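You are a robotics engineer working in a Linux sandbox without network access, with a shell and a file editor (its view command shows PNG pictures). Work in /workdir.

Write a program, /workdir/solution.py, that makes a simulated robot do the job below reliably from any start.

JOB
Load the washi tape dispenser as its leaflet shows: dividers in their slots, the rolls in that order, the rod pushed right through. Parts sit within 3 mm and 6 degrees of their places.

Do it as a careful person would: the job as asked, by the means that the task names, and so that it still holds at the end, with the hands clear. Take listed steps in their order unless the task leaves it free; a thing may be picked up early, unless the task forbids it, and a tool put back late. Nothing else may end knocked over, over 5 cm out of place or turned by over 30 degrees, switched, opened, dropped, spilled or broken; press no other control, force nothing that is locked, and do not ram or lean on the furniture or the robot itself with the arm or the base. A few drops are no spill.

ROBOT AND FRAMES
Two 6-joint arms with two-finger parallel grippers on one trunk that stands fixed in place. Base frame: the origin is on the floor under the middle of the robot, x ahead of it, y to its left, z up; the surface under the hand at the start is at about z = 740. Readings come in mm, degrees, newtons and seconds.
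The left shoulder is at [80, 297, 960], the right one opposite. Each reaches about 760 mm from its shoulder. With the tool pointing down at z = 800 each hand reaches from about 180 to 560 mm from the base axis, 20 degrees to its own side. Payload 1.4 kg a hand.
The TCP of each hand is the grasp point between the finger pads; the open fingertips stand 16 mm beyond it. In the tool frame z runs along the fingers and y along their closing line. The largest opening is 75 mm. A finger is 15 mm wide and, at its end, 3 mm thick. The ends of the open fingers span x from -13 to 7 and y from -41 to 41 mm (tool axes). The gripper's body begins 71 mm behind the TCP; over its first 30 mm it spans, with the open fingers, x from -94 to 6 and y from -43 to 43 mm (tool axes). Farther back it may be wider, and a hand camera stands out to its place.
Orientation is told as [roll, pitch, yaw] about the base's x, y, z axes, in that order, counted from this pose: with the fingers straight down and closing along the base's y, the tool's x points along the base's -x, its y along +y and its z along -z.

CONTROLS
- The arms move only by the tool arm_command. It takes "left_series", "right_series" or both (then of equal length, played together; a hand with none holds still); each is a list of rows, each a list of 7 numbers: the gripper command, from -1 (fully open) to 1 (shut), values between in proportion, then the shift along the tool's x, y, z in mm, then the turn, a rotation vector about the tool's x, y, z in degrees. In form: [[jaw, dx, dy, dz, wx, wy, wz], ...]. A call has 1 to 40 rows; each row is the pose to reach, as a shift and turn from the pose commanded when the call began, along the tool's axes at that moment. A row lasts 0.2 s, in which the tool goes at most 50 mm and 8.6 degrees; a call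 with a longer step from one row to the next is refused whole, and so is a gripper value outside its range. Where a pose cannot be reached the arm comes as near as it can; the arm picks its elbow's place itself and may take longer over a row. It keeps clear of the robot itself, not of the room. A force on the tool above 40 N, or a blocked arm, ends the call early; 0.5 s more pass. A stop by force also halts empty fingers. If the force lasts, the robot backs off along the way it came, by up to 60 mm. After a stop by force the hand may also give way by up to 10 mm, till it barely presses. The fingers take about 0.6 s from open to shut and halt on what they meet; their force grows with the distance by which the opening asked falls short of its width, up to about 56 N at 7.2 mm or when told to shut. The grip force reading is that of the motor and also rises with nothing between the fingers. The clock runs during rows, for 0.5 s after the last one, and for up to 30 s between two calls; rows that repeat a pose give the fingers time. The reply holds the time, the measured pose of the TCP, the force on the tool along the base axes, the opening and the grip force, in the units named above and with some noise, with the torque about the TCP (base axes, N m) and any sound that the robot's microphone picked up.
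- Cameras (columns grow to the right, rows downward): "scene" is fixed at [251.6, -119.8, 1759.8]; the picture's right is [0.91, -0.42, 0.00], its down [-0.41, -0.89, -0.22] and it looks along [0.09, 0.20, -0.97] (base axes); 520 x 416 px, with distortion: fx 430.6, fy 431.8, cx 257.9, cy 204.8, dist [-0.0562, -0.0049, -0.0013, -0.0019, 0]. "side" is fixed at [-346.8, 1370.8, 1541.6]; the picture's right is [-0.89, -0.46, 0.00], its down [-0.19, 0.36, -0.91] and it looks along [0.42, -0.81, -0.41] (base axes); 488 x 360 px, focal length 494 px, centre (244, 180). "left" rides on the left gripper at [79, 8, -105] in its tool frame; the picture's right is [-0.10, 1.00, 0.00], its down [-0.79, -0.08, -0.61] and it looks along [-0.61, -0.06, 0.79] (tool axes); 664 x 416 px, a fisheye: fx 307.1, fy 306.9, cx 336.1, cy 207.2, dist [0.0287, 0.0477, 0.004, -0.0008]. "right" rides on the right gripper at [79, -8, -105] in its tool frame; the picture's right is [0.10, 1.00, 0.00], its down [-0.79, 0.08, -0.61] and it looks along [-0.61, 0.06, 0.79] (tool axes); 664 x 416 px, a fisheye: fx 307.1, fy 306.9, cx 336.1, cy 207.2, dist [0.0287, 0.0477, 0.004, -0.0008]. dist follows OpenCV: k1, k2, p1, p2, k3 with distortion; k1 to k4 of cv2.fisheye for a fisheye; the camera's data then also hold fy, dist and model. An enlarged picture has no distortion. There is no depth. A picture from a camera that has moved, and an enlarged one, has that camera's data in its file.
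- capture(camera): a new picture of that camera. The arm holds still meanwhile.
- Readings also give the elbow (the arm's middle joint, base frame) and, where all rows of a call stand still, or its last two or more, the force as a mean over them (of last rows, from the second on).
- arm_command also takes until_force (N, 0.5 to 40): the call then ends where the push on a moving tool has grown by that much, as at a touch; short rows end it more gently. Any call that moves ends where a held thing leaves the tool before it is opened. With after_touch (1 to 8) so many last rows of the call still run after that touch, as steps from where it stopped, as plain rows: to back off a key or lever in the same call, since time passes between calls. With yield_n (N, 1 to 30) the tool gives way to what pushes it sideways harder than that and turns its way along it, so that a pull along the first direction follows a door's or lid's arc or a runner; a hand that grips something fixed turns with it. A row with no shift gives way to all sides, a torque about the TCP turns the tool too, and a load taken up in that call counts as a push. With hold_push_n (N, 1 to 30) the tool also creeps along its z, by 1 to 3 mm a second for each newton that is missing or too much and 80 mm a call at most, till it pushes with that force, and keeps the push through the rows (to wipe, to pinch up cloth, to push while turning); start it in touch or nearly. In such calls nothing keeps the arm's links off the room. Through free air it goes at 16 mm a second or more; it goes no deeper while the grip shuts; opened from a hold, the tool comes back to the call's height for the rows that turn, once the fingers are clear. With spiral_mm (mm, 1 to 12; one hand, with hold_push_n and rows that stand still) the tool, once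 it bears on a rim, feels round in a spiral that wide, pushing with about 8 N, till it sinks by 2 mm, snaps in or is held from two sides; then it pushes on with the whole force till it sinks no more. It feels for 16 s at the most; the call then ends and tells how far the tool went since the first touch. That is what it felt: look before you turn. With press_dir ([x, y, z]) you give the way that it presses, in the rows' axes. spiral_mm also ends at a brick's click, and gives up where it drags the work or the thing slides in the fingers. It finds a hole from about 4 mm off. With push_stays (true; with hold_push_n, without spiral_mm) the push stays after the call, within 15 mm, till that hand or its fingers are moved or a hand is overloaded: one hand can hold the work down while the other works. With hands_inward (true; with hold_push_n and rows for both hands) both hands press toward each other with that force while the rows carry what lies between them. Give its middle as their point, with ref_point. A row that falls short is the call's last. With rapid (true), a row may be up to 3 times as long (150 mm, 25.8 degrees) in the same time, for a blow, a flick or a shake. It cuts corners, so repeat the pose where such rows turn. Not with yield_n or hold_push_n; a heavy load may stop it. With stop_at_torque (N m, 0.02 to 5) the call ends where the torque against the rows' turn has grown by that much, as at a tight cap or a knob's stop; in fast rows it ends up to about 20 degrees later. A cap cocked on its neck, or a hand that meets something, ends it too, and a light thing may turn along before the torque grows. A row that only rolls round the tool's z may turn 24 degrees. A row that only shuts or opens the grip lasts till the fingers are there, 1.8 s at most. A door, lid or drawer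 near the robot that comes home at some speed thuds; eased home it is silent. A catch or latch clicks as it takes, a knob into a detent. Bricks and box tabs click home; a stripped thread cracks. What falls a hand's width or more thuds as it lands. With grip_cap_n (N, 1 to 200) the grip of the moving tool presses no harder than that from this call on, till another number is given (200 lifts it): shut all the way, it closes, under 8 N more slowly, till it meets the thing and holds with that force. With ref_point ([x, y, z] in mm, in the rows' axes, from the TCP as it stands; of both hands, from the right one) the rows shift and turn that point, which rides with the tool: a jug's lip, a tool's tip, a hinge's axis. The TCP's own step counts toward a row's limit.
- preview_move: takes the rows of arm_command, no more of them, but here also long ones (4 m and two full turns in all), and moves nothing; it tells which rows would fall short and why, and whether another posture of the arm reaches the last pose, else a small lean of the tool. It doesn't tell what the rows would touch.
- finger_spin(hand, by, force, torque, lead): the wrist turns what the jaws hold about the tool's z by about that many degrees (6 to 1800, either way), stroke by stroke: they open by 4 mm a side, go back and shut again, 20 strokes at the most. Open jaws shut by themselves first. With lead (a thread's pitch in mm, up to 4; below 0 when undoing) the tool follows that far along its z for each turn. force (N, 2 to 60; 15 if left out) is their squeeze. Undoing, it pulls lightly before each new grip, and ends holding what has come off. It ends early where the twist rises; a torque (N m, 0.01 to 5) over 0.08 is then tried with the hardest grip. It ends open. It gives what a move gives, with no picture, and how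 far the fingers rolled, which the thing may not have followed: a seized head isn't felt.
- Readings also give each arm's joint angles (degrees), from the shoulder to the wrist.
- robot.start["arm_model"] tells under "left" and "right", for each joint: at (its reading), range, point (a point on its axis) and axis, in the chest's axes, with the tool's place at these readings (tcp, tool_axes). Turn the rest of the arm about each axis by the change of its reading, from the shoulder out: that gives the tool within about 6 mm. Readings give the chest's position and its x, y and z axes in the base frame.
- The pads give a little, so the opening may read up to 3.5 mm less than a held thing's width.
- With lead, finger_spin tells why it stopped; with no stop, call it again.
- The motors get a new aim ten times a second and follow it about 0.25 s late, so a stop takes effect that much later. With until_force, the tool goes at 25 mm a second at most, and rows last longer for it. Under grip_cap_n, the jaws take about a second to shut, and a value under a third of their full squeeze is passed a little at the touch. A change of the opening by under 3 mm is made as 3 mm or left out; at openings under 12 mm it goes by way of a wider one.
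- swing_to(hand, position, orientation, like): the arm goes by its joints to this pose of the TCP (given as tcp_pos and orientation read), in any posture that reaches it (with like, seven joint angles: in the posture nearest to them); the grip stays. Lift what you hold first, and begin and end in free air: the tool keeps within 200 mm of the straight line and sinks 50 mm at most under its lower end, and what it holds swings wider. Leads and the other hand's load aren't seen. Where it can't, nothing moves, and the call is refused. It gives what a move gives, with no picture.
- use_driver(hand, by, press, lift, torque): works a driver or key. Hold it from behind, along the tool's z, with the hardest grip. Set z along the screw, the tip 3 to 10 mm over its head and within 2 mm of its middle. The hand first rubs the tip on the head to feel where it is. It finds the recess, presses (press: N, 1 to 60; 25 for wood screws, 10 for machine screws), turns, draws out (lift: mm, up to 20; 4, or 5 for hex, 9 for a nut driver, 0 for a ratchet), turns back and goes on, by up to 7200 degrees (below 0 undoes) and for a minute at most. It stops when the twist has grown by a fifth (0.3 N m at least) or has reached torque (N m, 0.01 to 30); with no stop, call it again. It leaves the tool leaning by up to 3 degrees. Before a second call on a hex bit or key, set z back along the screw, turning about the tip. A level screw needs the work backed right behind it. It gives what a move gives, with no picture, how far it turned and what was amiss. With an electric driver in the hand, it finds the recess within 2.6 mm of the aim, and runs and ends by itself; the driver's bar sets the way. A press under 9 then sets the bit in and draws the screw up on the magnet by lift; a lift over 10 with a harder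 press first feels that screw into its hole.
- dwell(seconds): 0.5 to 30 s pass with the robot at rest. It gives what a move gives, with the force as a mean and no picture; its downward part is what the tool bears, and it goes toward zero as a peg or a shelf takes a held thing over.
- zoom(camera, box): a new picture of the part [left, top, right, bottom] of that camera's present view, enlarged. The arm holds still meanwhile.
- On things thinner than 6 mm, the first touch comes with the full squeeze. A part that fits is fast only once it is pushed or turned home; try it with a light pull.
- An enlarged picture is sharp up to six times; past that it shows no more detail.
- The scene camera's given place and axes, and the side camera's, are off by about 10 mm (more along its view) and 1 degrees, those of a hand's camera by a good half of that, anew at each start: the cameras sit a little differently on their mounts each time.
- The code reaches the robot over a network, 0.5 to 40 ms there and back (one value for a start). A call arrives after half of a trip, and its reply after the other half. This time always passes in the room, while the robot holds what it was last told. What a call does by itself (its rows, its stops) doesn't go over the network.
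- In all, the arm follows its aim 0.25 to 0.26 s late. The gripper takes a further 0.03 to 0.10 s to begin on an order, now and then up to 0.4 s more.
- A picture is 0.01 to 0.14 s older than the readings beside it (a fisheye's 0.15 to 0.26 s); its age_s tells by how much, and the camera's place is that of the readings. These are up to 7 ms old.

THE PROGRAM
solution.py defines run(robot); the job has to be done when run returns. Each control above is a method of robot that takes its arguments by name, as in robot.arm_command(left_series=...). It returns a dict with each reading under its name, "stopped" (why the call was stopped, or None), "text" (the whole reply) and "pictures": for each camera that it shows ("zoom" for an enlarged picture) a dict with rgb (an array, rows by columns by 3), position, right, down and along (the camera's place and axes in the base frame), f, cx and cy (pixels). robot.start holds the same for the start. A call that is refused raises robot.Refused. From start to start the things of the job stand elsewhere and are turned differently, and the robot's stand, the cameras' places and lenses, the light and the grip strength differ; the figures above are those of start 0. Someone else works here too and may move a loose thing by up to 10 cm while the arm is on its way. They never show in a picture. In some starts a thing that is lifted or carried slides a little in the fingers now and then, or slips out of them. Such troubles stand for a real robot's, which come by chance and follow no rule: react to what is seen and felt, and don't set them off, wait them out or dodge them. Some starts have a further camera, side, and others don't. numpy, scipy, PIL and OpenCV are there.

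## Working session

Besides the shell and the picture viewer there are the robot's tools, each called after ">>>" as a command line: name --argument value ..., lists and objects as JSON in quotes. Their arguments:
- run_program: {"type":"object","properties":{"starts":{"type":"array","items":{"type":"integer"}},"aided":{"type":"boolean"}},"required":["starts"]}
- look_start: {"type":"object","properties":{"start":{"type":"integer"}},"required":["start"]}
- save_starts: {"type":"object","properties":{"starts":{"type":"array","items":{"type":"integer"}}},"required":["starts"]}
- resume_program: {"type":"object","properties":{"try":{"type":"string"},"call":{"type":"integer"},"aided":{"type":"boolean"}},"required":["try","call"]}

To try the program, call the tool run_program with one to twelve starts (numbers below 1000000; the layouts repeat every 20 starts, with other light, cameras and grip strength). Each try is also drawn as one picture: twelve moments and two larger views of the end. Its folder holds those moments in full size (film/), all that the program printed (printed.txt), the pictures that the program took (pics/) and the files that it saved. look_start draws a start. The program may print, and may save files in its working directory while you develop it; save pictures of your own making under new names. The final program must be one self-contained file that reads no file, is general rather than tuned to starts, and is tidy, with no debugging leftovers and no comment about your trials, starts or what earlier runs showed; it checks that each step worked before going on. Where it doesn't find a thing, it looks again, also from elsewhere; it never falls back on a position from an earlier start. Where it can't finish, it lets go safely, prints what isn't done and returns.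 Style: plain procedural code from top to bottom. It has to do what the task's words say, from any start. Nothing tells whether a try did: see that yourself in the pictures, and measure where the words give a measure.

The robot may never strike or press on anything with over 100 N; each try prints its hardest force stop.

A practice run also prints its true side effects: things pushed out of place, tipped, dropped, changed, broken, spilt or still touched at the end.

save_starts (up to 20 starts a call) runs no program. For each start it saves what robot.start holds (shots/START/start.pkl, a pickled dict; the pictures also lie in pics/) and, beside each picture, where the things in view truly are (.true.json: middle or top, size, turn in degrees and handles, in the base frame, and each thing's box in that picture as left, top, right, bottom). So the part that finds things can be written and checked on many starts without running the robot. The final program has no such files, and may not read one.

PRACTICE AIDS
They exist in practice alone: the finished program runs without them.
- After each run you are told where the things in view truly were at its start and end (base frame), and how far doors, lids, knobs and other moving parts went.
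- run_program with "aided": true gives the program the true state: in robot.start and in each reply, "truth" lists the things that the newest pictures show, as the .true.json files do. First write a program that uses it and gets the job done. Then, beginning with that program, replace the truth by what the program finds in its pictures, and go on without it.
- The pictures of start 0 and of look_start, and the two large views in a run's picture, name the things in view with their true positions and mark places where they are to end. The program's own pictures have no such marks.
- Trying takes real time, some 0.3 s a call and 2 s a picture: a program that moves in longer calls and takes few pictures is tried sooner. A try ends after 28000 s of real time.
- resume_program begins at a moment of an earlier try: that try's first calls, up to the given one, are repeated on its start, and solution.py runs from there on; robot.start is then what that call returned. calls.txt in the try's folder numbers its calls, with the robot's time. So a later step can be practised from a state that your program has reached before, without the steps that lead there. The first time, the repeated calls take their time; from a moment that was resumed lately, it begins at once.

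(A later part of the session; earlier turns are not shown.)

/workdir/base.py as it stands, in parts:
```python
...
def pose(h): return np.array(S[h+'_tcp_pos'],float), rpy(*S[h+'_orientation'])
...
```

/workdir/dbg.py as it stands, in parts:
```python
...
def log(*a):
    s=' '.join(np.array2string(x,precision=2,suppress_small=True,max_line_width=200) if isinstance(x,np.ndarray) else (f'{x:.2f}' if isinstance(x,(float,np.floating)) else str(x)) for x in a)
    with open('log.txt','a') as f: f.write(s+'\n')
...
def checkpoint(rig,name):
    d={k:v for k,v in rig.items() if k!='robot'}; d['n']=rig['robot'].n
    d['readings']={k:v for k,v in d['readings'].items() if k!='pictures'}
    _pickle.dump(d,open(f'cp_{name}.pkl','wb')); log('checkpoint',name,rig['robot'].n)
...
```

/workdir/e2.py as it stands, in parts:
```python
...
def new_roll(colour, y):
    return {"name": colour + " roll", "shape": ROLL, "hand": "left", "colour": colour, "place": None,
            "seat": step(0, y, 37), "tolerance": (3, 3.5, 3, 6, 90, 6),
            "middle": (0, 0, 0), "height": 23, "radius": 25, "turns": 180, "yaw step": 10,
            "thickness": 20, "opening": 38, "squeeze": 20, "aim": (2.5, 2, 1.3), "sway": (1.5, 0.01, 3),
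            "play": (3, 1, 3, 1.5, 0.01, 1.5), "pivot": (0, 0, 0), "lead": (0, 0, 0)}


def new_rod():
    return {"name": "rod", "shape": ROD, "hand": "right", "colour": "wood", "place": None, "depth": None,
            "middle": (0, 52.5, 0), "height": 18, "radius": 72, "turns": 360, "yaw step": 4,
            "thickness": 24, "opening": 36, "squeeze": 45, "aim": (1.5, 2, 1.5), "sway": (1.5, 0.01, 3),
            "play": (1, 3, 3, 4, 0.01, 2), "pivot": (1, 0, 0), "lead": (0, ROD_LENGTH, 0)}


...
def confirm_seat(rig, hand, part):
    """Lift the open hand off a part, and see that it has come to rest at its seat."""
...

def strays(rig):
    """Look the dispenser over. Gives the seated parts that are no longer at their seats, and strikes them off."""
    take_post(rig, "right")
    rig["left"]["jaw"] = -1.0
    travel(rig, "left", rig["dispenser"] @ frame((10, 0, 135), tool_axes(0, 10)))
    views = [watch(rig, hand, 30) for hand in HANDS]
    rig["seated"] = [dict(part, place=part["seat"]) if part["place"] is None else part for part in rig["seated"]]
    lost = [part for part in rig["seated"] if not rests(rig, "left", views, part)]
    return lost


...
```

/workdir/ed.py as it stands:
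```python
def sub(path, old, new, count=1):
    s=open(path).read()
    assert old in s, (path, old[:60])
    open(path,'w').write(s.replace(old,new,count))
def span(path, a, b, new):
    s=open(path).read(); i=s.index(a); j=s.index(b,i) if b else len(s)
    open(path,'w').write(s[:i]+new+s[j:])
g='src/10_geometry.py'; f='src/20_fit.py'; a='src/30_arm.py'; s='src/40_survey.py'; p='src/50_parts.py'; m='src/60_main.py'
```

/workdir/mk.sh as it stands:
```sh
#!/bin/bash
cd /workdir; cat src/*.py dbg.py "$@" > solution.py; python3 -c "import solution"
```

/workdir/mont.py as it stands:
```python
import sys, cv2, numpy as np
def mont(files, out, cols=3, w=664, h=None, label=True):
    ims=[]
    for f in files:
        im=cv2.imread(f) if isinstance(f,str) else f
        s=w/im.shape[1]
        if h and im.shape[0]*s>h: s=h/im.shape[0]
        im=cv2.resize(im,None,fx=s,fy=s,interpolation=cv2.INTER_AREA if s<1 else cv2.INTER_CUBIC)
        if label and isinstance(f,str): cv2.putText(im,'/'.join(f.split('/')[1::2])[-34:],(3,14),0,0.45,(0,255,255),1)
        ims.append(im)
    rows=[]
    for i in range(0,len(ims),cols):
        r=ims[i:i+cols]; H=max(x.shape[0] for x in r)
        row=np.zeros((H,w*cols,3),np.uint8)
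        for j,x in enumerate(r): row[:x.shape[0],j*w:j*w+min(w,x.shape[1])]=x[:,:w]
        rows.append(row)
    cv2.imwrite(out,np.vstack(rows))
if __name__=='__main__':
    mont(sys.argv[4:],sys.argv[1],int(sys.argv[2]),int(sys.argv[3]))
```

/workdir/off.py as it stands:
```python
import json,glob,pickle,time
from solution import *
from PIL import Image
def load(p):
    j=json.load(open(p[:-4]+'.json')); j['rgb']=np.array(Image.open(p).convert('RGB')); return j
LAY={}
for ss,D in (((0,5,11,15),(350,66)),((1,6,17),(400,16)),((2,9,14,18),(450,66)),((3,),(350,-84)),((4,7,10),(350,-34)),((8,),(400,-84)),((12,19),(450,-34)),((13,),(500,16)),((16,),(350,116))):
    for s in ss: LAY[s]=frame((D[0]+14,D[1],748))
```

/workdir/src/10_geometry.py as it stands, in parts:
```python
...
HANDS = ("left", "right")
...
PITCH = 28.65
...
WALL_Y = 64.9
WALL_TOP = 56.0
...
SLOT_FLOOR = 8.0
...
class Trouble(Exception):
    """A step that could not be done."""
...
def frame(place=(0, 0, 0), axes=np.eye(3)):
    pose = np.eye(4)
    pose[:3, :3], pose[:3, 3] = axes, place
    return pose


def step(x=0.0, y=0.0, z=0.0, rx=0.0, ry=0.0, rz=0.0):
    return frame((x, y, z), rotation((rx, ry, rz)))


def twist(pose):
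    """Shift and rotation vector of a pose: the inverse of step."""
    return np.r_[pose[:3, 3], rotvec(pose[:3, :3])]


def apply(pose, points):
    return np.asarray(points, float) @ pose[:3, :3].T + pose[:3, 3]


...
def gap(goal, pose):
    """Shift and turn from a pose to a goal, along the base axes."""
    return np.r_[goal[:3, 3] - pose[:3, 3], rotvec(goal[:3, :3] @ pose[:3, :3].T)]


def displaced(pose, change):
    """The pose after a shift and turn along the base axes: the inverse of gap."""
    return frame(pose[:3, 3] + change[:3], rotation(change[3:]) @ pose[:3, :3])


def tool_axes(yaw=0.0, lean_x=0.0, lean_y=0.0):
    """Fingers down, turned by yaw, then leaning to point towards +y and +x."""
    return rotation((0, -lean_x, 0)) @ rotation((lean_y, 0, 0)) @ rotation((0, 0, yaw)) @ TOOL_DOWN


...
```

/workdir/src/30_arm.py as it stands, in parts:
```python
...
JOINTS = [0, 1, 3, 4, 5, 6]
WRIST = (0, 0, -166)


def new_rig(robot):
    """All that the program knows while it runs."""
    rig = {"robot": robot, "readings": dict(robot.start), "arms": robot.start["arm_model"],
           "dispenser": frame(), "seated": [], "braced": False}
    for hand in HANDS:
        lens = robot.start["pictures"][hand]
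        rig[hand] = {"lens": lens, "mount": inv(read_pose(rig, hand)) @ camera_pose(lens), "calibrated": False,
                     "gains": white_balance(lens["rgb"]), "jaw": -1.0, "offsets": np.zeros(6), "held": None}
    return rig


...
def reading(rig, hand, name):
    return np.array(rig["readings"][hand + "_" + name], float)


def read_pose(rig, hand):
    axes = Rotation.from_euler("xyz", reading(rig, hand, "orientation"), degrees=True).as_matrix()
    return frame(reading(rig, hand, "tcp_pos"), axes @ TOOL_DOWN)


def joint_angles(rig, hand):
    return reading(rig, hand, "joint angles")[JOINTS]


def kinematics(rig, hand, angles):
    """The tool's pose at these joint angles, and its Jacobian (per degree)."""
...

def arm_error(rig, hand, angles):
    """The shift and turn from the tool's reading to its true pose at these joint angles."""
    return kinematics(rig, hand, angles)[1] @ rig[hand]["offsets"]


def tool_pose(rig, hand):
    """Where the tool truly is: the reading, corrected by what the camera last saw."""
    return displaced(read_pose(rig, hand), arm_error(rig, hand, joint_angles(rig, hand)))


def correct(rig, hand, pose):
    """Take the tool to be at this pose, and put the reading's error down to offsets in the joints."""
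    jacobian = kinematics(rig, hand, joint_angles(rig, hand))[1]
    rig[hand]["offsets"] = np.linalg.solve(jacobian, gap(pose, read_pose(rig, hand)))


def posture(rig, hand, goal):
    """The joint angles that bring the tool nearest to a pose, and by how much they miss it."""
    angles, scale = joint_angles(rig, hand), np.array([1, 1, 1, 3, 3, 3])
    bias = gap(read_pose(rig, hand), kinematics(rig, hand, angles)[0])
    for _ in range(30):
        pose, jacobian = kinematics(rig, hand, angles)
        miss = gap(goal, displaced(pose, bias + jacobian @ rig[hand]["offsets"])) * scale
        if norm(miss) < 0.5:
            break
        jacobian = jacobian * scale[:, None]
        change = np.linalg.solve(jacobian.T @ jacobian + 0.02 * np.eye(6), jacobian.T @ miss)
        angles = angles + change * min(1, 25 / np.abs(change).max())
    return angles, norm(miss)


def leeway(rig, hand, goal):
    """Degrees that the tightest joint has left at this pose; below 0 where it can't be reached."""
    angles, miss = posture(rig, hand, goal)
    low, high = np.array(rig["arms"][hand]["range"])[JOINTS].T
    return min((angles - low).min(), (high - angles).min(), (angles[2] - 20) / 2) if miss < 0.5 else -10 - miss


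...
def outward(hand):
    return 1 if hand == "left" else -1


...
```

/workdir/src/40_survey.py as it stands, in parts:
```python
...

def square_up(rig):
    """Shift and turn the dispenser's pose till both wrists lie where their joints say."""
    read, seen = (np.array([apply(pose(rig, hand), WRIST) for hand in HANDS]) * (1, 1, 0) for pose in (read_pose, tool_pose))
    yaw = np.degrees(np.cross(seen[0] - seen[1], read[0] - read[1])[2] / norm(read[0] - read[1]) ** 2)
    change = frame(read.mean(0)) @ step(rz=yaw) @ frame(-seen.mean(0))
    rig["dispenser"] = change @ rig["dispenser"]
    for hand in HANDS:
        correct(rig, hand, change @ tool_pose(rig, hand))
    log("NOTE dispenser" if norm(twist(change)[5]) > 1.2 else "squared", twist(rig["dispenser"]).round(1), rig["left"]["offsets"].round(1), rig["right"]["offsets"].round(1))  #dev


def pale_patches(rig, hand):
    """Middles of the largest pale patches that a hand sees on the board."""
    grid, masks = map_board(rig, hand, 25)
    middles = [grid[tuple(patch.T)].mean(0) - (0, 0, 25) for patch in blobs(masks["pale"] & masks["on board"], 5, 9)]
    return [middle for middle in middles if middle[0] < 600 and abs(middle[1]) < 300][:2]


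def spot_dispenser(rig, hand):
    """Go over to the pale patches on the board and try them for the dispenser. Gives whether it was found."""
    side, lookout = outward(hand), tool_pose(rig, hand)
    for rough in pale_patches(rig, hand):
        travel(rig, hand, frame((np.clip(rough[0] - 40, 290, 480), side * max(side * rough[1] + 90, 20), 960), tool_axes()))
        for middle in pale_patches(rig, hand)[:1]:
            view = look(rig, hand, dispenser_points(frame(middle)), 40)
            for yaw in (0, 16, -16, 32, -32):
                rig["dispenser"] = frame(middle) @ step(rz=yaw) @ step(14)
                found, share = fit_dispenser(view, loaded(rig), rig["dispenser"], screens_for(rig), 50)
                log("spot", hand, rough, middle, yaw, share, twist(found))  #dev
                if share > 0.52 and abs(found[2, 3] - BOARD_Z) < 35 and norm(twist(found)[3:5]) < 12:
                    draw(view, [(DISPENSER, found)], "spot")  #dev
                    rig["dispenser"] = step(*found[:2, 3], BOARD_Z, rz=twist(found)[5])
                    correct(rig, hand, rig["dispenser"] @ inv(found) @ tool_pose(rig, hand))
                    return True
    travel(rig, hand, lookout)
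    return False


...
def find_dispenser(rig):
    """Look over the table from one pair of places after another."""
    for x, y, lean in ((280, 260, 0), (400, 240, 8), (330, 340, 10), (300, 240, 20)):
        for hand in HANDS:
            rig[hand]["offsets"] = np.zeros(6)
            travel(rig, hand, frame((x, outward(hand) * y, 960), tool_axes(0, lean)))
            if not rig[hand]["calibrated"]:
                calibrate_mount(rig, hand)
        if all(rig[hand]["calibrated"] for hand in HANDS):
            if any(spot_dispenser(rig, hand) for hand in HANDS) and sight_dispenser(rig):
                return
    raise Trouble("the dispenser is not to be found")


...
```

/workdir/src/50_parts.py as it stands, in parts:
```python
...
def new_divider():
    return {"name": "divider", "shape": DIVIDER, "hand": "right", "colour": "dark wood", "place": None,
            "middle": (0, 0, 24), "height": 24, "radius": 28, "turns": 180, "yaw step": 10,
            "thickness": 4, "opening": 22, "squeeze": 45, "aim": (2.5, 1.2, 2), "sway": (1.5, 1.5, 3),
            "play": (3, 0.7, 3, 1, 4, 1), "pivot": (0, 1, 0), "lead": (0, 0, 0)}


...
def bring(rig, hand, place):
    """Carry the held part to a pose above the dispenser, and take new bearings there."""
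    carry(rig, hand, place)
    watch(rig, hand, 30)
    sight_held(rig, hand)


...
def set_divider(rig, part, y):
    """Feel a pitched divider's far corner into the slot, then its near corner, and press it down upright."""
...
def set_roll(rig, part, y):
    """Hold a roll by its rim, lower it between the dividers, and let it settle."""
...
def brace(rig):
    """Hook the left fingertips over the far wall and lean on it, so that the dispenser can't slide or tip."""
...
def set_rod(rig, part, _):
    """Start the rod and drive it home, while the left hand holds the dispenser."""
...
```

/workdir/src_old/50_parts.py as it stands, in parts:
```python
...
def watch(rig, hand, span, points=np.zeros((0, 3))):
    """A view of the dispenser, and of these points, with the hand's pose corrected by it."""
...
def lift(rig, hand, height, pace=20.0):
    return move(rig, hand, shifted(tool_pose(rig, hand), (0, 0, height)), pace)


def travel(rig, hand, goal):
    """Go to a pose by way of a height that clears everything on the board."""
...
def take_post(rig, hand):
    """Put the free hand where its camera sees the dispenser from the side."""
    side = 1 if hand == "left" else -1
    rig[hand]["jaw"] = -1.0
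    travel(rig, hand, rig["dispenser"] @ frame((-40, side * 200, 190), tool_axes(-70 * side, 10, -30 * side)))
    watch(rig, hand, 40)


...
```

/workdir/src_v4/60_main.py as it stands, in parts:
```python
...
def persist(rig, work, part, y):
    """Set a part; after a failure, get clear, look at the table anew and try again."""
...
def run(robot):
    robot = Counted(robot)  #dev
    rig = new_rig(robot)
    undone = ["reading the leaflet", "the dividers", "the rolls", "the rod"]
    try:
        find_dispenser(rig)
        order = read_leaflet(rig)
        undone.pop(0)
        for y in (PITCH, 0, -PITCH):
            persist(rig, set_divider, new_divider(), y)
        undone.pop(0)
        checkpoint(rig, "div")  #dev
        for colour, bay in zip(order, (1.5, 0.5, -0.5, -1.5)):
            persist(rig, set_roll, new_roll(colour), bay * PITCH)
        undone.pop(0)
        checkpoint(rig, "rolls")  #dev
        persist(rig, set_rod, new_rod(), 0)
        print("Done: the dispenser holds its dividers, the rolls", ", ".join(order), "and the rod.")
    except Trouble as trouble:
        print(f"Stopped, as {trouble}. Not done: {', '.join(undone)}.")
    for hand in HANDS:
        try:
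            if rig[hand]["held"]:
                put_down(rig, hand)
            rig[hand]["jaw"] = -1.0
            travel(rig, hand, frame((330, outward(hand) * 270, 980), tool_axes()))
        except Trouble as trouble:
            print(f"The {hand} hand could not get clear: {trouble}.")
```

```bash
cd /workdir; python3 - <<'E'
s=open('e2.py').read()
i=s.index('def strays(rig):'); j=s.index("''')",i)
s=s[:i]+'''def strays(rig, parts):
    """Look the dispenser over. Gives those of the parts that have left their seats."""
    take_post(rig, "right")
    rig["left"]["jaw"] = -1.0
    travel(rig, "left", rig["dispenser"] @ frame((10, 0, 135), tool_axes(0, 10)))
    views, lost = [watch(rig, hand, 30) for hand in HANDS], []
    for part in parts:
        if not rests(rig, "left", views, part):
            rig["seated"] = [other for other in rig["seated"] if other is not part]
            lost.append(part)
    return lost


'''+s[j:]
s+='''
sub(p,"""def set_divider(rig, part, y):
    \\"\\"\\"Feel a pitched divider's far corner into the slot, then its near corner, and press it down upright.\\"\\"\\"
""","""def set_divider(rig, part):
    \\"\\"\\"Feel a pitched divider's far corner into the slot, then its near corner, and press it down upright.\\"\\"\\"
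    y = part["seat"][1, 3]
""")
sub(p,'[step(0, y, SLOT_FLOOR), step(0, y, 72)], 18)\\n    bring(rig, hand, step(0, y, 72))','[part["seat"], step(0, y, 76)], 18)\\n    bring(rig, hand, step(0, y, 76))')
sub(p,'confirm_seat(rig, hand, part, step(0, y, SLOT_FLOOR), (2.5, 2.5, 2, 5, 5, 5))','confirm_seat(rig, hand, part)')
sub(p,'def set_roll(rig, part, y):','def set_roll(rig, part):')
sub(p,'    grasps = [frame((0, 0, 12), tool_axes(0, lean))','    y = part["seat"][1, 3]\\n    grasps = [frame((0, 0, 12), tool_axes(0, lean))')
sub(p,'step(0, y, 95)], 18)\\n    bring(rig, hand, step(0, y, 95))','step(0, y, 99)], 18)\\n    bring(rig, hand, step(0, y, 99))')
sub(p,'    lift(rig, hand, 48)','    lift(rig, hand, 56)')
sub(p,'confirm_seat(rig, hand, part, step(0, y, 37), (3, 3.5, 3, 6, 90, 6))','confirm_seat(rig, hand, part)')
span(p,'def brace(rig):','    travel(rig, "left", tip','def brace(rig):\\n    """Hook the left fingertips over the far wall, clear of the roll, and lean on it so that the dispenser stays put."""\\n    tip = rig["dispenser"] @ frame((-19, WALL_Y - 0.4, WALL_TOP - 1), tool_axes(0, 24, -28)) @ step(-6, 0, -16)\\n    rig["left"]["jaw"] = 1 - 5 / 37.5\\n')
sub(p,'log("braced", twist(inv(tip) @ tool_pose(rig, "left")), reading(rig, "left", "contact_force"))','log("braced", twist(inv(tip) @ tool_pose(rig, "left")), reading(rig, "left", "contact_force"), reading(rig, "left", "width"))')
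sub(p,'def set_rod(rig, part, _):','def set_rod(rig, part):')
sub(p,'        raise Trouble("the rod is not right through")\\n    rig["seated"].append(part)\\n','        raise Trouble("the rod is not right through")\\n')
sub(m,'def persist(rig, work, part, y):','def persist(rig, work, part):')
sub(m,'work(rig, part, y)','work(rig, part)')
span(m,'        for y in (PITCH, 0, -PITCH):','    except Trouble as trouble:\\n        print(f"Stopped','''+repr('''        dividers = [new_divider(y) for y in (PITCH, 0, -PITCH)]
        for divider in dividers:
            persist(rig, set_divider, divider)
        undone.pop(0)
        checkpoint(rig, "div")  #dev
        rolls = [new_roll(colour, bay * PITCH) for colour, bay in zip(order, (1.5, 0.5, -0.5, -1.5))]
        for roll in rolls:
            persist(rig, set_roll, roll)
        for roll in strays(rig, rolls):
            log("TROUBLE stray", roll["name"])  #dev
            persist(rig, set_roll, roll)
        undone.pop(0)
        checkpoint(rig, "rolls")  #dev
        persist(rig, set_rod, new_rod())
        undone = ["the last look"]
        undone = ["the " + part["name"] for part in strays(rig, dividers + rolls)]
        if undone:
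            raise Trouble("a part has left its seat")
        print("Done: the dispenser holds its dividers, the rolls", ", ".join(order), "and the rod.")
''')+''')
'''
open('e2.py','w').write(s)
E
python3 e2.py && ./mk.sh && sed -n '/^def brace/,/^def unbrace/p' src/50_parts.py
```

```text
def brace(rig):
    """Hook the left fingertips over the far wall, clear of the roll, and lean on it so that the dispenser stays put."""
    tip = rig["dispenser"] @ frame((-19, WALL_Y - 0.4, WALL_TOP - 1), tool_axes(0, 24, -28)) @ step(-6, 0, -16)
    rig["left"]["jaw"] = 1 - 5 / 37.5
    travel(rig, "left", tip @ step(z=-45))
    watch(rig, "left", 30)
    for back in (18, 7, 7, 7, 7):
        move(rig, "left", tip @ step(z=-back), 10)
        watch(rig, "left", 5)
        if norm(twist(inv(tip) @ tool_pose(rig, "left"))[:3] + (0, 0, 7)) < 1.5:
            break
    rig["braced"] = True
    play(rig, "left", np.zeros((18, 6)), hold_push_n=25, push_stays=True)
    watch(rig, "left", 10)
    log("braced", twist(inv(tip) @ tool_pose(rig, "left")), reading(rig, "left", "contact_force"), reading(rig, "left", "width"))  #dev
    if reading(rig, "left", "contact_force")[2] < 10 or norm(gap(tip, tool_pose(rig, "left"))[:3]) > 9:
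        raise Trouble("the left hand has no hold on the dispenser")


def unbrace(rig):
```

>>> run_program --starts '[44,48]'

```text
start 44: the program ran to its end; ended at 498 s after 493 calls; force stops 0; side effects: none; picture: runs/024_start44/film.png
truly, at the start (base frame, mm): wooden divider middle [384.0, -254.0, 772.0], turned -90.0 degrees; wooden divider middle [384.0, -294.0, 772.0], turned -90.0 degrees; wooden divider middle [384.0, -334.0, 772.0], turned -90.0 degrees; pink washi roll middle [354.0, 142.0, 771.0], turned 0.0 degrees; yellow washi roll middle [354.0, 246.0, 771.0], turned 0.0 degrees; green washi roll middle [354.0, 90.0, 771.0], turned 0.0 degrees; blue washi roll middle [354.0, 194.0, 771.0], turned 0.0 degrees; knobbed rod middle [249.0, -291.0, 766.0], turned 1.0 degrees; tape dispenser middle [350.0, -34.0, 776.0], turned -90.0 degrees; tape project board middle [334.0, -54.0, 753.0], turned -90.0 degrees; dispenser leaflet middle [621.0, -9.0, 873.0], turned -94.0 degrees
truly, at the end (base frame, mm): wooden divider middle [369.0, -70.0, 780.0], turned -91.0 degrees; wooden divider middle [371.0, -11.0, 780.0], turned -91.0 degrees; wooden divider middle [370.0, -41.0, 780.0], turned -91.0 degrees; pink washi roll middle [371.0, 3.0, 785.0], turned -1.0 degrees; yellow washi roll middle [370.0, -27.0, 785.0], turned -1.0 degrees; green washi roll middle [369.0, -55.0, 785.0], turned -1.0 degrees; blue washi roll middle [368.0, -83.0, 785.0], turned -1.0 degrees; knobbed rod middle [369.0, -53.0, 785.0], turned -2.0 degrees; tape project board middle [336.0, -56.0, 753.0], turned -90.0 degrees; tape dispenser middle [356.0, -40.0, 776.0], turned -91.0 degrees; painting cloth middle [561.0, 457.0, 760.0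], its own corners [[543.0, 454.0, 741.0], [502.0, 376.0, 747.0], [606.0, 427.0, 741.0], [656.0, 563.0, 758.0]], 29% lying open; dispenser leaflet middle [621.0, -9.0, 873.0], turned -94.0 degrees
Done: the dispenser holds its dividers, the rolls pink, yellow, green, blue and the rod.

start 48: the program ran to its end; ended at 532 s after 529 calls; force stops 0; side effects: none; picture: runs/024_start48/film.png
truly, at the start (base frame, mm): wooden divider middle [434.0, -304.0, 772.0], turned -90.0 degrees; wooden divider middle [434.0, -344.0, 772.0], turned -90.0 degrees; wooden divider middle [434.0, -384.0, 772.0], turned -90.0 degrees; pink washi roll middle [404.0, 92.0, 771.0], turned 0.0 degrees; yellow washi roll middle [404.0, 196.0, 771.0], turned 0.0 degrees; green washi roll middle [404.0, 40.0, 771.0], turned 0.0 degrees; blue washi roll middle [404.0, 144.0, 771.0], turned 0.0 degrees; knobbed rod middle [299.0, -341.0, 766.0], turned 1.0 degrees; painting cloth middle [611.0, 407.0, 760.0], its own corners [[593.0, 404.0, 741.0], [552.0, 326.0, 747.0], [656.0, 377.0, 741.0], [706.0, 513.0, 758.0]], 29% lying open; address label middle [587.0, 632.0, 815.0], turned -90.0 degrees
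truly, at the end (base frame, mm): wooden divider middle [419.0, -120.0, 780.0], turned -92.0 degrees; wooden divider middle [420.0, -91.0, 780.0], turned -92.0 degrees; wooden divider middle [421.0, -62.0, 780.0], turned -91.0 degrees; pink washi roll middle [421.0, -47.0, 785.0], turned -2.0 degrees; yellow washi roll middle [420.0, -76.0, 785.0], turned -2.0 degrees; green washi roll middle [420.0, -105.0, 785.0], turned -1.0 degrees; blue washi roll middle [419.0, -133.0, 785.0], turned -3.0 degrees; knobbed rod middle [419.0, -103.0, 785.0], turned -2.0 degrees; tape project board middle [386.0, -106.0, 753.0], turned -90.0 degrees; tape dispenser middle [406.0, -91.0, 776.0], turned -91.0 degrees; painting cloth middle [611.0, 407.0, 760.0], its own corners [[593.0, 404.0, 741.0], [552.0, 326.0, 747.0], [656.0, 377.0, 741.0], [706.0, 513.0, 758.0]], 29% lying open
Setting the rod failed: the dispenser is not where it was.
Done: the dispenser holds its dividers, the rolls pink, yellow, green, blue and the rod.
```

```bash
cd /workdir; ./sm 44 48 | cut -c1-130; ./lg 44 | grep -E "watch" | awk '{$1=""; print}' | sed 's/ err.*//' | cut -c1-60 | tr '\n' ';' | cut -c1-3500
```

```text
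== /workdir/runs/024_start44
NOTE short left 18.60 elbow: [263.9, 325.2, 1148.0] left hand out of reach, approached as far as the arm can: row 5 (row 5: joint 
NOTE short left 25.80 elbow: [201.9, 235.8, 1187.1] left hand out of reach, approached as far as the arm can: row 8 (row 8: joint 
NOTE dispenser [352.7 -34. 748. 0. 0. 1.2] [0.2 2.2 -0.7 4.3 -0.6 -1.3] [0.1 -0.5 0.6 0.9 -1.1 -5.1]
NOTE order ['pink', 'yellow', 'green', 'blue']
RESULT divider 0.79 [0.2 -0.14 0.18 0.5 0.1 0.32] 82.10
RESULT divider 0.80 [0.31 -0.03 -0.23 -0.41 0.03 0.06] 129.60
RESULT divider 0.79 [0.31 -0.23 -0.29 -0.45 -0.01 0.31] 174.50
RESULT pink roll 0.83 [0.79 0.7 -0.01 -0.14 0. -0.12] 212.30
RESULT yellow roll 0.90 [-0.1 -0.51 0.08 0.14 -0. -0.19] 247.40
RESULT green roll 0.86 [-0.4 0.16 0.09 -0.08 0. -0.12] 281.10
RESULT blue roll 0.86 [0.02 0.23 -0. 0.62 0. 0.35] 314.70
RESULT pink roll 0.78 [0.68 0.79 -0.04 0.12 -0. 0.15] 318.60
RESULT yellow roll 0.85 [-0.22 -0.83 0.18 -0.85 -0. -0.69] 318.60
RESULT green roll 0.77 [-0.42 0.29 0.01 0.17 0. -0.08] 318.60
RESULT blue roll 0.81 [-0.08 0.15 -0.02 0.09 -0. -0.03] 318.60
braced [-1.62 -0.84 0.13 0.38 0.97 -0.26] [-5.8 14.1 22.2] 5.5
RESULT rod 75.00 [1.95 -114.9 37.56 -0.12 0. 0.4] 425.20
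RESULT rod 125.24 [1.67 -64.66 34.42 1. 0. 0.76] 478.30
RESULT divider 0.68 [0.72 0.26 -0.12 -2.12 -0.14 -0.53] 487.80
RESULT divider 0.75 [0.28 -0.44 0.07 -1.51 0.07 -0.05] 487.80
RESULT divider 0.70 [0.36 -0.34 0.01 0.14 0.05 -0.25] 487.80
RESULT pink roll 0.77 [0.51 0.84 -0.02 -0.12 -0. -0.08] 487.80
RESULT yellow roll 0.82 [-0.18 -0.48 0.05 0.09 -0. -0.26] 487.80
RESULT green roll 0.80 [-0.38 0.48 0.03 0.17 -0. -0.09] 487.80
RESULT blue roll 0.80 [-0.15 1.39 0.04 0.1 0. -0.03] 487.80
4:2 4:6 4:5 5:7 6:11 7:13 10:14 20:11 31:14 43:15 59:14 64:17 65:19 79:13 71:0 75:1 75:5 76:6 76:10 76:10 76:15 85:11 94:13 103:16
== /workdir/runs/024_start48
NOTE order ['pink', 'yellow', 'green', 'blue']
RESULT divider 0.78 [-0.06 -0.07 0.31 -0.7 0.25 0.16] 73.40
RESULT divider 0.75 [0.08 -0.03 -0.11 0.28 0.25 0.11] 118.10
RESULT divider 0.70 [0.11 -0.09 -0.19 0.08 0.23 -0.03] 166.80
RESULT pink roll 0.78 [0.43 0.92 -0.06 0.8 -0. 1.25] 208.00
RESULT yellow roll 0.76 [0.45 0.87 0.04 0.29 -0. -0.36] 242.40
RESULT green roll 0.72 [0.53 -0.7 0.09 0.24 0. -0.09] 277.50
RESULT blue roll 0.72 [0.1 0.14 0.13 0.28 -0. -1.49] 312.90
NOTE short left 317.00 elbow: [235.9, 100.0, 1054.9] left hand out of reach, approached as far as the arm can: row 5 (row 5: the a
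RESULT pink roll 0.80 [0.28 0.36 -0.04 0.08 -0. -0.3] 317.00
RESULT yellow roll 0.82 [0.4 1.21 -0.05 0.9 -0. 0.67] 317.00
RESULT green roll 0.71 [0.32 -1.25 0.31 -1.66 0. -1.23] 317.00
RESULT blue roll 0.77 [0.09 0.43 -0.06 0.21 0. -1.18] 317.00
TROUBLE the dispenser is not where it was 323.30 364
braced [-3.33 -0.96 1.24 0.45 1.04 -0.52] [-6.9 13.9 22.4] 7.
RESULT rod 74.56 [1.48 -115.34 35.9 -0.32 -0. -0.84] 463.00
RESULT rod 125.15 [2.78 -64.75 34.43 0.36 -0. 0.25] 511.40
NOTE short left 520.90 elbow: [248.1, 111.1, 1054.0] left hand out of reach, approached as far as the arm can: row 5 (row 5: the a
RESULT divider 0.71 [1.1 -0.38 -0.07 -0.55 -0.11 -0.36] 520.90
RESULT divider 0.72 [0.99 -0.01 0.04 -0.24 -0.01 -0.08] 520.90
RESULT divider 0.64 [0.83 -0.74 -0.03 -0.36 0.09 0.02] 520.90
RESULT pink roll 0.66 [0.29 0.17 0.52 -0.72 0. -0.26] 520.90
RESULT yellow roll 0.76 [0.13 1.06 0.53 0.5 -0. 0.52] 520.90
RESULT green roll 0.65 [0.31 0.49 0.49 0.13 0. 0.09] 520.90
RESULT blue roll 0.61 [-0.04 0.92 0.48 0.14 0. -1.13] 520.90
NOTE short left 528.40 elbow: [190.0, 273.0, 1199.0] left hand out of reach, approached as far as the arm can: row 11 (row 11: joi
3:1 4:4 5:5 6:9 8:12 9:11 15:11 23:12 38:12 48:16 60:17 61:17 78:13 72:1 75:5 76:6 76:9 76:9 78:11 83:11 91:12 99:14 108:13 121:13
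 left 0.26 [-13. 82.6 -3.8 -3.5 10.7 -0.2]; left 0.27 [-13.1 81.8 14.3 -0.1 11.1 0.3]; left 0.63 [-16. -9.9 -41.7 -0.1 0.3 -0.]; right 0.76 [39.4 -13.1 0.5 0.6 -1.8 5.9]; left 0.72 [-1.3 1. 0.6 0.2 -0.3 0.1]; left 0.71 [-0.3 -0.5 0.3 -0. 0. -0.1]; right 0.72 [0.8 0.4 -0.2 -0.5 -1.4 -0.3]; left 0.72 [-0.1 0.3 0.3 -0. -0. 0.]; right 0.75 [-2.8 -6.2 -4. -0.6 0.1 0.4]; left 0.71 [0.6 1.5 0. -0.1 0.1 0.2]; right 0.72 [4.7 2.3 4.8 0.1 -0.3 -0.4]; left 0.71 [-0.5 -0.3 0.3 0.1 -0.1 -0.]; right 0.70 [-4.4 -4.4 -3.2 -0.3 0.2 0.4]; left 0.71 [0.3 -1.1 1. 0.2 0.1 -0.1]; right 0.72 [4.6 1.3 4.5 0.1 -0.3 -0.5]; left 0.70 [-0.6 -1. 0.2 0.1 -0.1 -0.1]; right 0.67 [-4.2 -3.6 -3.1 -0.2 0.1 0.5]; right 0.76 [2. 0.9 4.2 0.8 0.9 -0.1]; left 0.72 [2.4 3.1 5.1 0.3 0.4 0.1]; right 0.75 [0.5 -0.2 -0.9 0. 0.5 0.1]; left 0.77 [3.5 6.7 -1.5 1. 0.2 -0.3]; right 0.76 [-0.1 0.7 -0.1 0.1 0. 0.1]; left 0.72 [-1.2 -5.1 0.6 -0.1 -0.4 0.5]; right 0.73 [0.2 -0.6 -0.6 0. -0.1 -0.3]; left 0.74 [4.8 6.8 -0.4 1. 0.1 -0.1]; right 0.76 [0.1 0.9 -0.5 -0. 0. 0.1]; left 0.72 [-1.3 -5.3 -0.1 -0.3 -0.4 0.3]; right 0.74 [-0.1 0.3 0. 0.1 0. 0.1]; left 0.68 [5.9 7. -0.5 0.9 0. -0.1]; right 0.73 [-0.3 0.3 -0.2 0.1 0. 0.1]; left 0.72 [-1. -5. 0.1 -0.3 -0.3 0.5]; right 0.73 [0.1 -0.2 -0.3 0.1 -0. -0.1]; left 0.68 [7.3 7.2 -0.5 1. 0.3 0.]; right 0.74 [0.3 0.4 -0. 0. -0. 0.1]; left 0.71 [-1.1 -1.6 1.6 -0.3 -0.3 0.1]; right 0.73 [-0. 0.1 -0.1 0. -0. -0.]; left 0.71 [-4.6 -6.2 -4. -0.6 -0.1 0.1]; right 0.70 [2. 1.7 -0.1 -0.5 -2. -0.2]; left 0.72 [-1.2 -1.8 0.3 -0. 0. -0.2]; right 0.72 [-1.7 0.4 0.2 0.6 1.1 -0.3]; left 0.65 [5.3 9.4 -0.8 1.2 -0. 0.3]; right 0.69 [-0.6 7. 4.9 1.3 -1.2 0.1]; right 0.71 [-1.7 9.8 -2.5 1.8 0. 1.2]; right 0.68 [2. -0.5 3.2 0.2 1.6 -0.1]; left 0.73 [0. 2.2 -6.4 -0.9 0.7 0.8]; right 0.70 [0.2 0.3 -0.3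 0.1 0. 0.];
```

```bash
cd /workdir; ./lg 44 | head -14 | cut -c1-200; echo; ./lg 48 | sed -n '/checkpoint rolls/,+8p' | cut -c1-200; ./lg 48 | grep "NOTE short" | cut -c1-300; ./lg 48 | grep -B3 "NOTE short left 317" | cut -c1-200; ./lg 48 | grep -A2 "NOTE short left 317"| cut -c1-200; cd runs/024_start48;  python3 /workdir/mont.py /tmp/m.png 4 400 o*nodisp.jpg ../024_start44/o*nodisp.jpg
```

```text
/workdir/runs/024_start44
mount left 0.78 [-1.31 0.04 -4.03 -0.18 -0.13 -0.34]
mount right 0.73 [6.54 1.74 -6.09 -0.19 -0.63 0.21]
spot left [392.88 -49.19 748.] [372.45 -70.87 748.] 0 0.81 [381.6 -59.82 756.67 -3.25 -4.97 2.77]
 watch left 0.26 [-13. 82.6 -3.8 -3.5 10.7 -0.2] err [29.8 69.9 36.3 -2.1 16.2 -0.6] q [18. -19. 142. 31. 64. -47.]
 watch left 0.27 [-13.1 81.8 14.3 -0.1 11.1 0.3] err [29.8 69. 54.4 1.3 16.6 -0.] q [18. -19. 142. 31. 64. -47.]
NOTE short left 18.60 elbow: [263.9, 325.2, 1148.0] left hand out of reach, approached as far as the arm can: row 5 (row 5: joint 4 at its end (1 is at the shoulder); short by 16.0 mm and 1.0 
spot left [534.82 278.34 748.] [595.99 172.72 748.] 0 0.26 [616.86 165.92 787.03 -3.67 -9.22 -4.22]
spot left [534.82 278.34 748.] [595.99 172.72 748.] 16 0.20 [642.46 108.65 737.3 7.15 -2.9 7.71]
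spot left [534.82 278.34 748.] [595.99 172.72 748.] -16 0.20 [666.02 101.33 719.88 -3.11 -9.73 -19.37]
spot left [534.82 278.34 748.] [595.99 172.72 748.] 32 0.21 [635.32 123.9 742.57 -2.38 4.46 36.42]
spot left [534.82 278.34 748.] [595.99 172.72 748.] -32 0.29 [637.97 118.43 764.64 -10.14 -3.61 -28.04]
NOTE short left 25.80 elbow: [201.9, 235.8, 1187.1] left hand out of reach, approached as far as the arm can: row 8 (row 8: joint 4 at its end (1 is at the shoulder); short by 11.0 mm and 1.0 
spot left [392.3 -49.12 748.] [379.56 -62.48 748.] 0 0.82 [388.4 -50.83 753.92 -2.03 -4.59 2.71]

checkpoint rolls 361
 watch left 0.17 [11. 48.9 -31.1 -4.2 -2.2 -0.2] err [-69.2 88.3 -118.3 -0.9 4. 2.1] q [19. 17. 78. 59. 62. -49.]
 watch left 0.18 [11. 48.4 -31.2 -4.1 -2.2 -0.3] err [-69.2 87.8 -118.4 -0.9 4. 2.] q [19. 17. 78. 59. 62. -49.]
TROUBLE the dispenser is not where it was 323.30 364
 watch right 0.69 [-0.2 0.6 0.3 0.1 -0. 0.2] err [3.1 0.4 2.4 0.3 -1.1 0.2] q [-12. 10. 105. 65. 57. -86.]
 watch left 0.17 [11.8 56.5 -37.2 -5.6 -1.8 0.] err [-69.1 97.3 -124.9 -2.3 4.4 2.2] q [20. 17. 78. 58. 62. -48.]
 watch left 0.17 [12.3 49.7 -29.2 -4.1 -1.9 -0.2] err [-68.6 90.6 -116.9 -0.8 4.2 2.1] q [20. 17. 78. 58. 62. -48.]
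spot left [403.18 -74.32 748.] [579.6 20.24 748.] 0 0.31 [667.78 68.68 755.03 2.01 -3.49 11.53]
spot left [403.18 -74.32 748.] [579.6 20.24 748.] 16 0.35 [650.34 66.54 764.15 3.88 -2.25 12.82]
NOTE short left 317.00 elbow: [235.9, 100.0, 1054.9] left hand out of reach, approached as far as the arm can: row 5 (row 5: the arm can't take that pose from this posture; short by 9.0 mm and 
NOTE short left 520.90 elbow: [248.1, 111.1, 1054.0] left hand out of reach, approached as far as the arm can: row 5 (row 5: the arm can't take that pose from this posture; short by 10.0 mm and
NOTE short left 528.40 elbow: [190.0, 273.0, 1199.0] left hand out of reach, approached as far as the arm can: row 11 (row 11: joint 4 at its end (1 is at the shoulder); short by 36.0 mm and 1.
held blue roll 0.62 [0.63 0.58 0.6] [-0.08 -43.27 47.79 0.5 -0.06 -0.17] dT [0.2 0.2 -0.2 -0. -0. -0.] dG [0.1 -0.1 -0.1 0.4 -0. -0.1] F [-1.8 3.3 -0.1] 309.30 159
RESULT blue roll 0.72 [0.1 0.14 0.13 0.28 -0. -1.49] 312.90
 watch right 0.71 [0.1 0.1 -0.1 -0. 0. -0.] err [3.3 -0.1 2.2 0.2 -1. 0.] q [-12. 10. 104. 66. 57. -86.]
NOTE short left 317.00 elbow: [235.9, 100.0, 1054.9] left hand out of reach, approached as far as the arm can: row 5 (row 5: the arm can't take that pose from this posture; short by 9.0 mm and 
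NOTE short left 317.00 elbow: [235.9, 100.0, 1054.9] left hand out of reach, approached as far as the arm can: row 5 (row 5: the arm can't take that pose from this posture; short by 9.0 mm and 
 watch left 0.68 [-9.8 9.3 -11.9 1.7 2.2 0.4] err [-6.8 27.3 -22.6 5.5 3.1 2.3] q [49. 69. 17. 79. 101. 48.]
 watch right 0.69 [0. -0. -0.2 0. -0. 0.] err [3.3 -0.2 2.1 0.2 -1.1 0.] q [-12. 10. 104. 66. 57. -86.]
```

View /tmp/m.png

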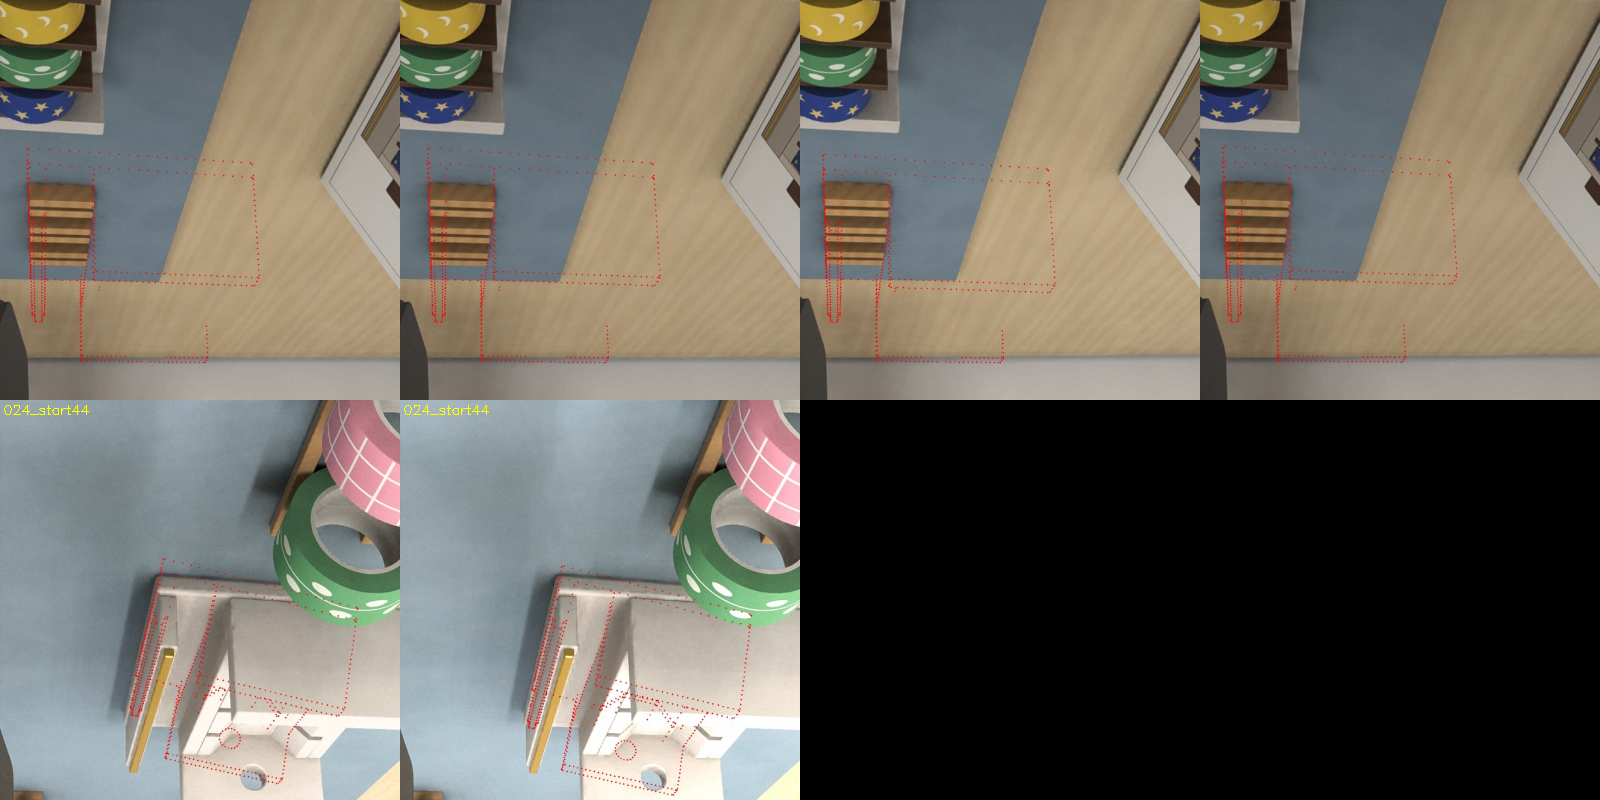

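```bash
cd /workdir; cat > t13.py <<'E'
from off import *
import re,sys
class R: pass
r=R(); r.start=pickle.load(open('shots/4/start.pkl','rb')); rig=new_rig(r)
data=[]
for d in sorted(glob.glob('runs/02[4-9]_*')+glob.glob('runs/03*')):
    last={}
    for line in open(d+'/log.txt'):
        if 'spot left' in line or 'spot right' in line or 'NOTE dispenser' in line or line.startswith(('braced','  push')): last={}
        m=re.match(r'\s+watch (\w+) (\S+) \[(.*?)\] err \[(.*?)\] q \[(.*?)\]',line)
        if m and float(m[2])>.5:
            h=m[1]; e=np.array(m[4].split(),float); q=np.array(m[5].split(),float); J=kinematics(rig,h,q)[1]
            if h in last and np.abs(last[h][2]-q).max()>12: data.append((last[h][0],last[h][1],e,J))
            last[h]=(e,J,q)
print(len(data))
def test(sq,sc):
    P=np.r_[sq,sc]**2; out=[]
    for e0,J0,e1,J1 in data:
        H=np.c_[J0,np.eye(6)]; x=P*(H.T@np.linalg.solve((H*P)@H.T,e0)); d=e1-np.c_[J1,np.eye(6)]@x
        out.append((norm(d[:3]),norm(d[3:])))
    out=np.array(out); print(sq,sc,'rms',np.sqrt((out**2).mean(0)).round(2),'max',out.max(0).round(1))
test([1e-3]*6,[5,5,5,1,1,1])
for sq in ([1,1.2,1.2,3,3,3],[.7,1,1,4,4,4],[1.5,1.5,1.5,3,3,3]):
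    for sc in ([7,7,4,.7,.7,.7],[3,3,2,.5,.5,.5],[5,5,5,1.5,1.5,1.5],[1.5,1.5,1.5,.3,.3,.3]): test(sq,sc)
seen=set()
for s in range(20):
    key=tuple(LAY[s][:2,3].tolist())
    if key in seen: continue
    seen.add(key)
    print(key,[[round(leeway(rig,h,LAY[s]@frame((x,y*outward(h),z),tool_axes(0,l)))) for h in HANDS] for x,y,z,l in ((10,0,135,10),(-20,20,135,15))], [round(leeway(rig,'left',frame((330,270,z),tool_axes(0,l)))) for z,l in ((980,0),(950,15))])
E
python3 t13.py
```

```text
40
[0.001, 0.001, 0.001, 0.001, 0.001, 0.001] [5, 5, 5, 1, 1, 1] rms [14.4   2.58] max [23.7  4.1]
[1, 1.2, 1.2, 3, 3, 3] [7, 7, 4, 0.7, 0.7, 0.7] rms [8.74 1.33] max [22.1  3.3]
[1, 1.2, 1.2, 3, 3, 3] [3, 3, 2, 0.5, 0.5, 0.5] rms [8.89 1.37] max [23.6  3.8]
[1, 1.2, 1.2, 3, 3, 3] [5, 5, 5, 1.5, 1.5, 1.5] rms [9.3  1.38] max [22.5  3.2]
[1, 1.2, 1.2, 3, 3, 3] [1.5, 1.5, 1.5, 0.3, 0.3, 0.3] rms [9.04 1.4 ] max [24.3  4.1]
[0.7, 1, 1, 4, 4, 4] [7, 7, 4, 0.7, 0.7, 0.7] rms [8.74 1.37] max [21.9  3.2]
[0.7, 1, 1, 4, 4, 4] [3, 3, 2, 0.5, 0.5, 0.5] rms [8.87 1.38] max [23.3  3.7]
[0.7, 1, 1, 4, 4, 4] [5, 5, 5, 1.5, 1.5, 1.5] rms [9.29 1.43] max [22.6  3.1]
[0.7, 1, 1, 4, 4, 4] [1.5, 1.5, 1.5, 0.3, 0.3, 0.3] rms [9.01 1.4 ] max [24.2  4. ]
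[1.5, 1.5, 1.5, 3, 3, 3] [7, 7, 4, 0.7, 0.7, 0.7] rms [8.72 1.32] max [22.5  3.5]
[1.5, 1.5, 1.5, 3, 3, 3] [3, 3, 2, 0.5, 0.5, 0.5] rms [8.92 1.37] max [23.9  4. ]
[1.5, 1.5, 1.5, 3, 3, 3] [5, 5, 5, 1.5, 1.5, 1.5] rms [9.23 1.37] max [22.8  3.3]
[1.5, 1.5, 1.5, 3, 3, 3] [1.5, 1.5, 1.5, 0.3, 0.3, 0.3] rms [9.07 1.4 ] max [24.4  4.1]
(364.0, 66.0) [[35, 14], [43, 27]] [12, 34]
(414.0, 16.0) [[20, 14], [32, 28]] [12, 34]
(464.0, 66.0) [[17, -48], [29, 6]] [12, 34]
(364.0, -84.0) [[9, 36], [24, 44]] [12, 34]
(364.0, -34.0) [[21, 31], [32, 40]] [12, 34]
(414.0, -84.0) [[-29, 29], [15, 38]] [12, 34]
(464.0, -34.0) [[-31, 10], [15, 26]] [12, 34]
(514.0, 16.0) [[-39, -55], [11, -2]] [12, 34]
(364.0, 116.0) [[38, -24], [46, 17]] [12, 34]
```

```bash
cd /workdir; cat > e3.py <<'E'
from ed import *
sub(a,'WRIST = (0, 0, -166)\n','''WRIST = (0, 0, -166)
# Likely sizes of an arm's offsets: one in each joint, then a shift and a turn that are the same everywhere.
OFFSET_SPREAD = (1.2, 1.2, 1.2, 3, 3, 3, 7, 7, 4, 0.7, 0.7, 0.7)
''')
sub(a,'"offsets": np.zeros(6)','"offsets": np.zeros(12)')
sub(s,'rig[hand]["offsets"] = np.zeros(6)','rig[hand]["offsets"] = np.zeros(12)')
span(a,'def arm_error','def tool_pose','''def offset_effects(rig, hand, angles):
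    return np.c_[kinematics(rig, hand, angles)[1], np.eye(6)] * OFFSET_SPREAD


def arm_error(rig, hand, angles):
    """The shift and turn from the tool's reading to its true pose at these joint angles."""
    return offset_effects(rig, hand, angles) @ rig[hand]["offsets"]


''')
span(a,'def correct','def posture','''def correct(rig, hand, pose):
    """Take the tool to be at this pose, by the smallest offsets that explain its reading."""
    effects = offset_effects(rig, hand, joint_angles(rig, hand))
    rig[hand]["offsets"] = np.linalg.pinv(effects) @ gap(pose, read_pose(rig, hand))


''')
sub(a,'displaced(pose, bias + jacobian @ rig[hand]["offsets"])','displaced(pose, bias + arm_error(rig, hand, angles))')
span(s,'def square_up','def pale_patches','''def square_up(rig, hands=HANDS):
    """Shift and turn the dispenser's pose till the wrists lie where their joints say."""
    read, seen = (np.array([apply(pose(rig, hand), WRIST) for hand in hands]) * (1, 1, 0) for pose in (read_pose, tool_pose))
    read_line, seen_line = read[0] - read[-1], seen[0] - seen[-1]
    yaw = np.degrees(np.arctan2(np.cross(seen_line, read_line)[2], seen_line @ read_line))
    change = frame(read.mean(0)) @ step(rz=yaw) @ frame(-seen.mean(0))
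    rig["dispenser"] = change @ rig["dispenser"]
    for hand in hands:
        correct(rig, hand, change @ tool_pose(rig, hand))
    log("NOTE dispenser" if norm(twist(change)[5]) > 1.2 else "squared", twist(rig["dispenser"]).round(1), rig["left"]["offsets"].round(1), rig["right"]["offsets"].round(1))  #dev


''')
sub(s,'''                    correct(rig, hand, rig["dispenser"] @ inv(found) @ tool_pose(rig, hand))
''','''                    correct(rig, hand, rig["dispenser"] @ inv(found) @ tool_pose(rig, hand))
                    square_up(rig, [hand])
''')
sub(p,'frame((10, 0, 135), tool_axes(0, 10))','frame((-20, 20, 135), tool_axes(0, 15))')
sub(m,'frame((330, outward(hand) * 270, 980), tool_axes())','frame((330, outward(hand) * 270, 960), tool_axes(0, 12))')
E
python3 e3.py && ./mk.sh
```

```text
(no output)
```

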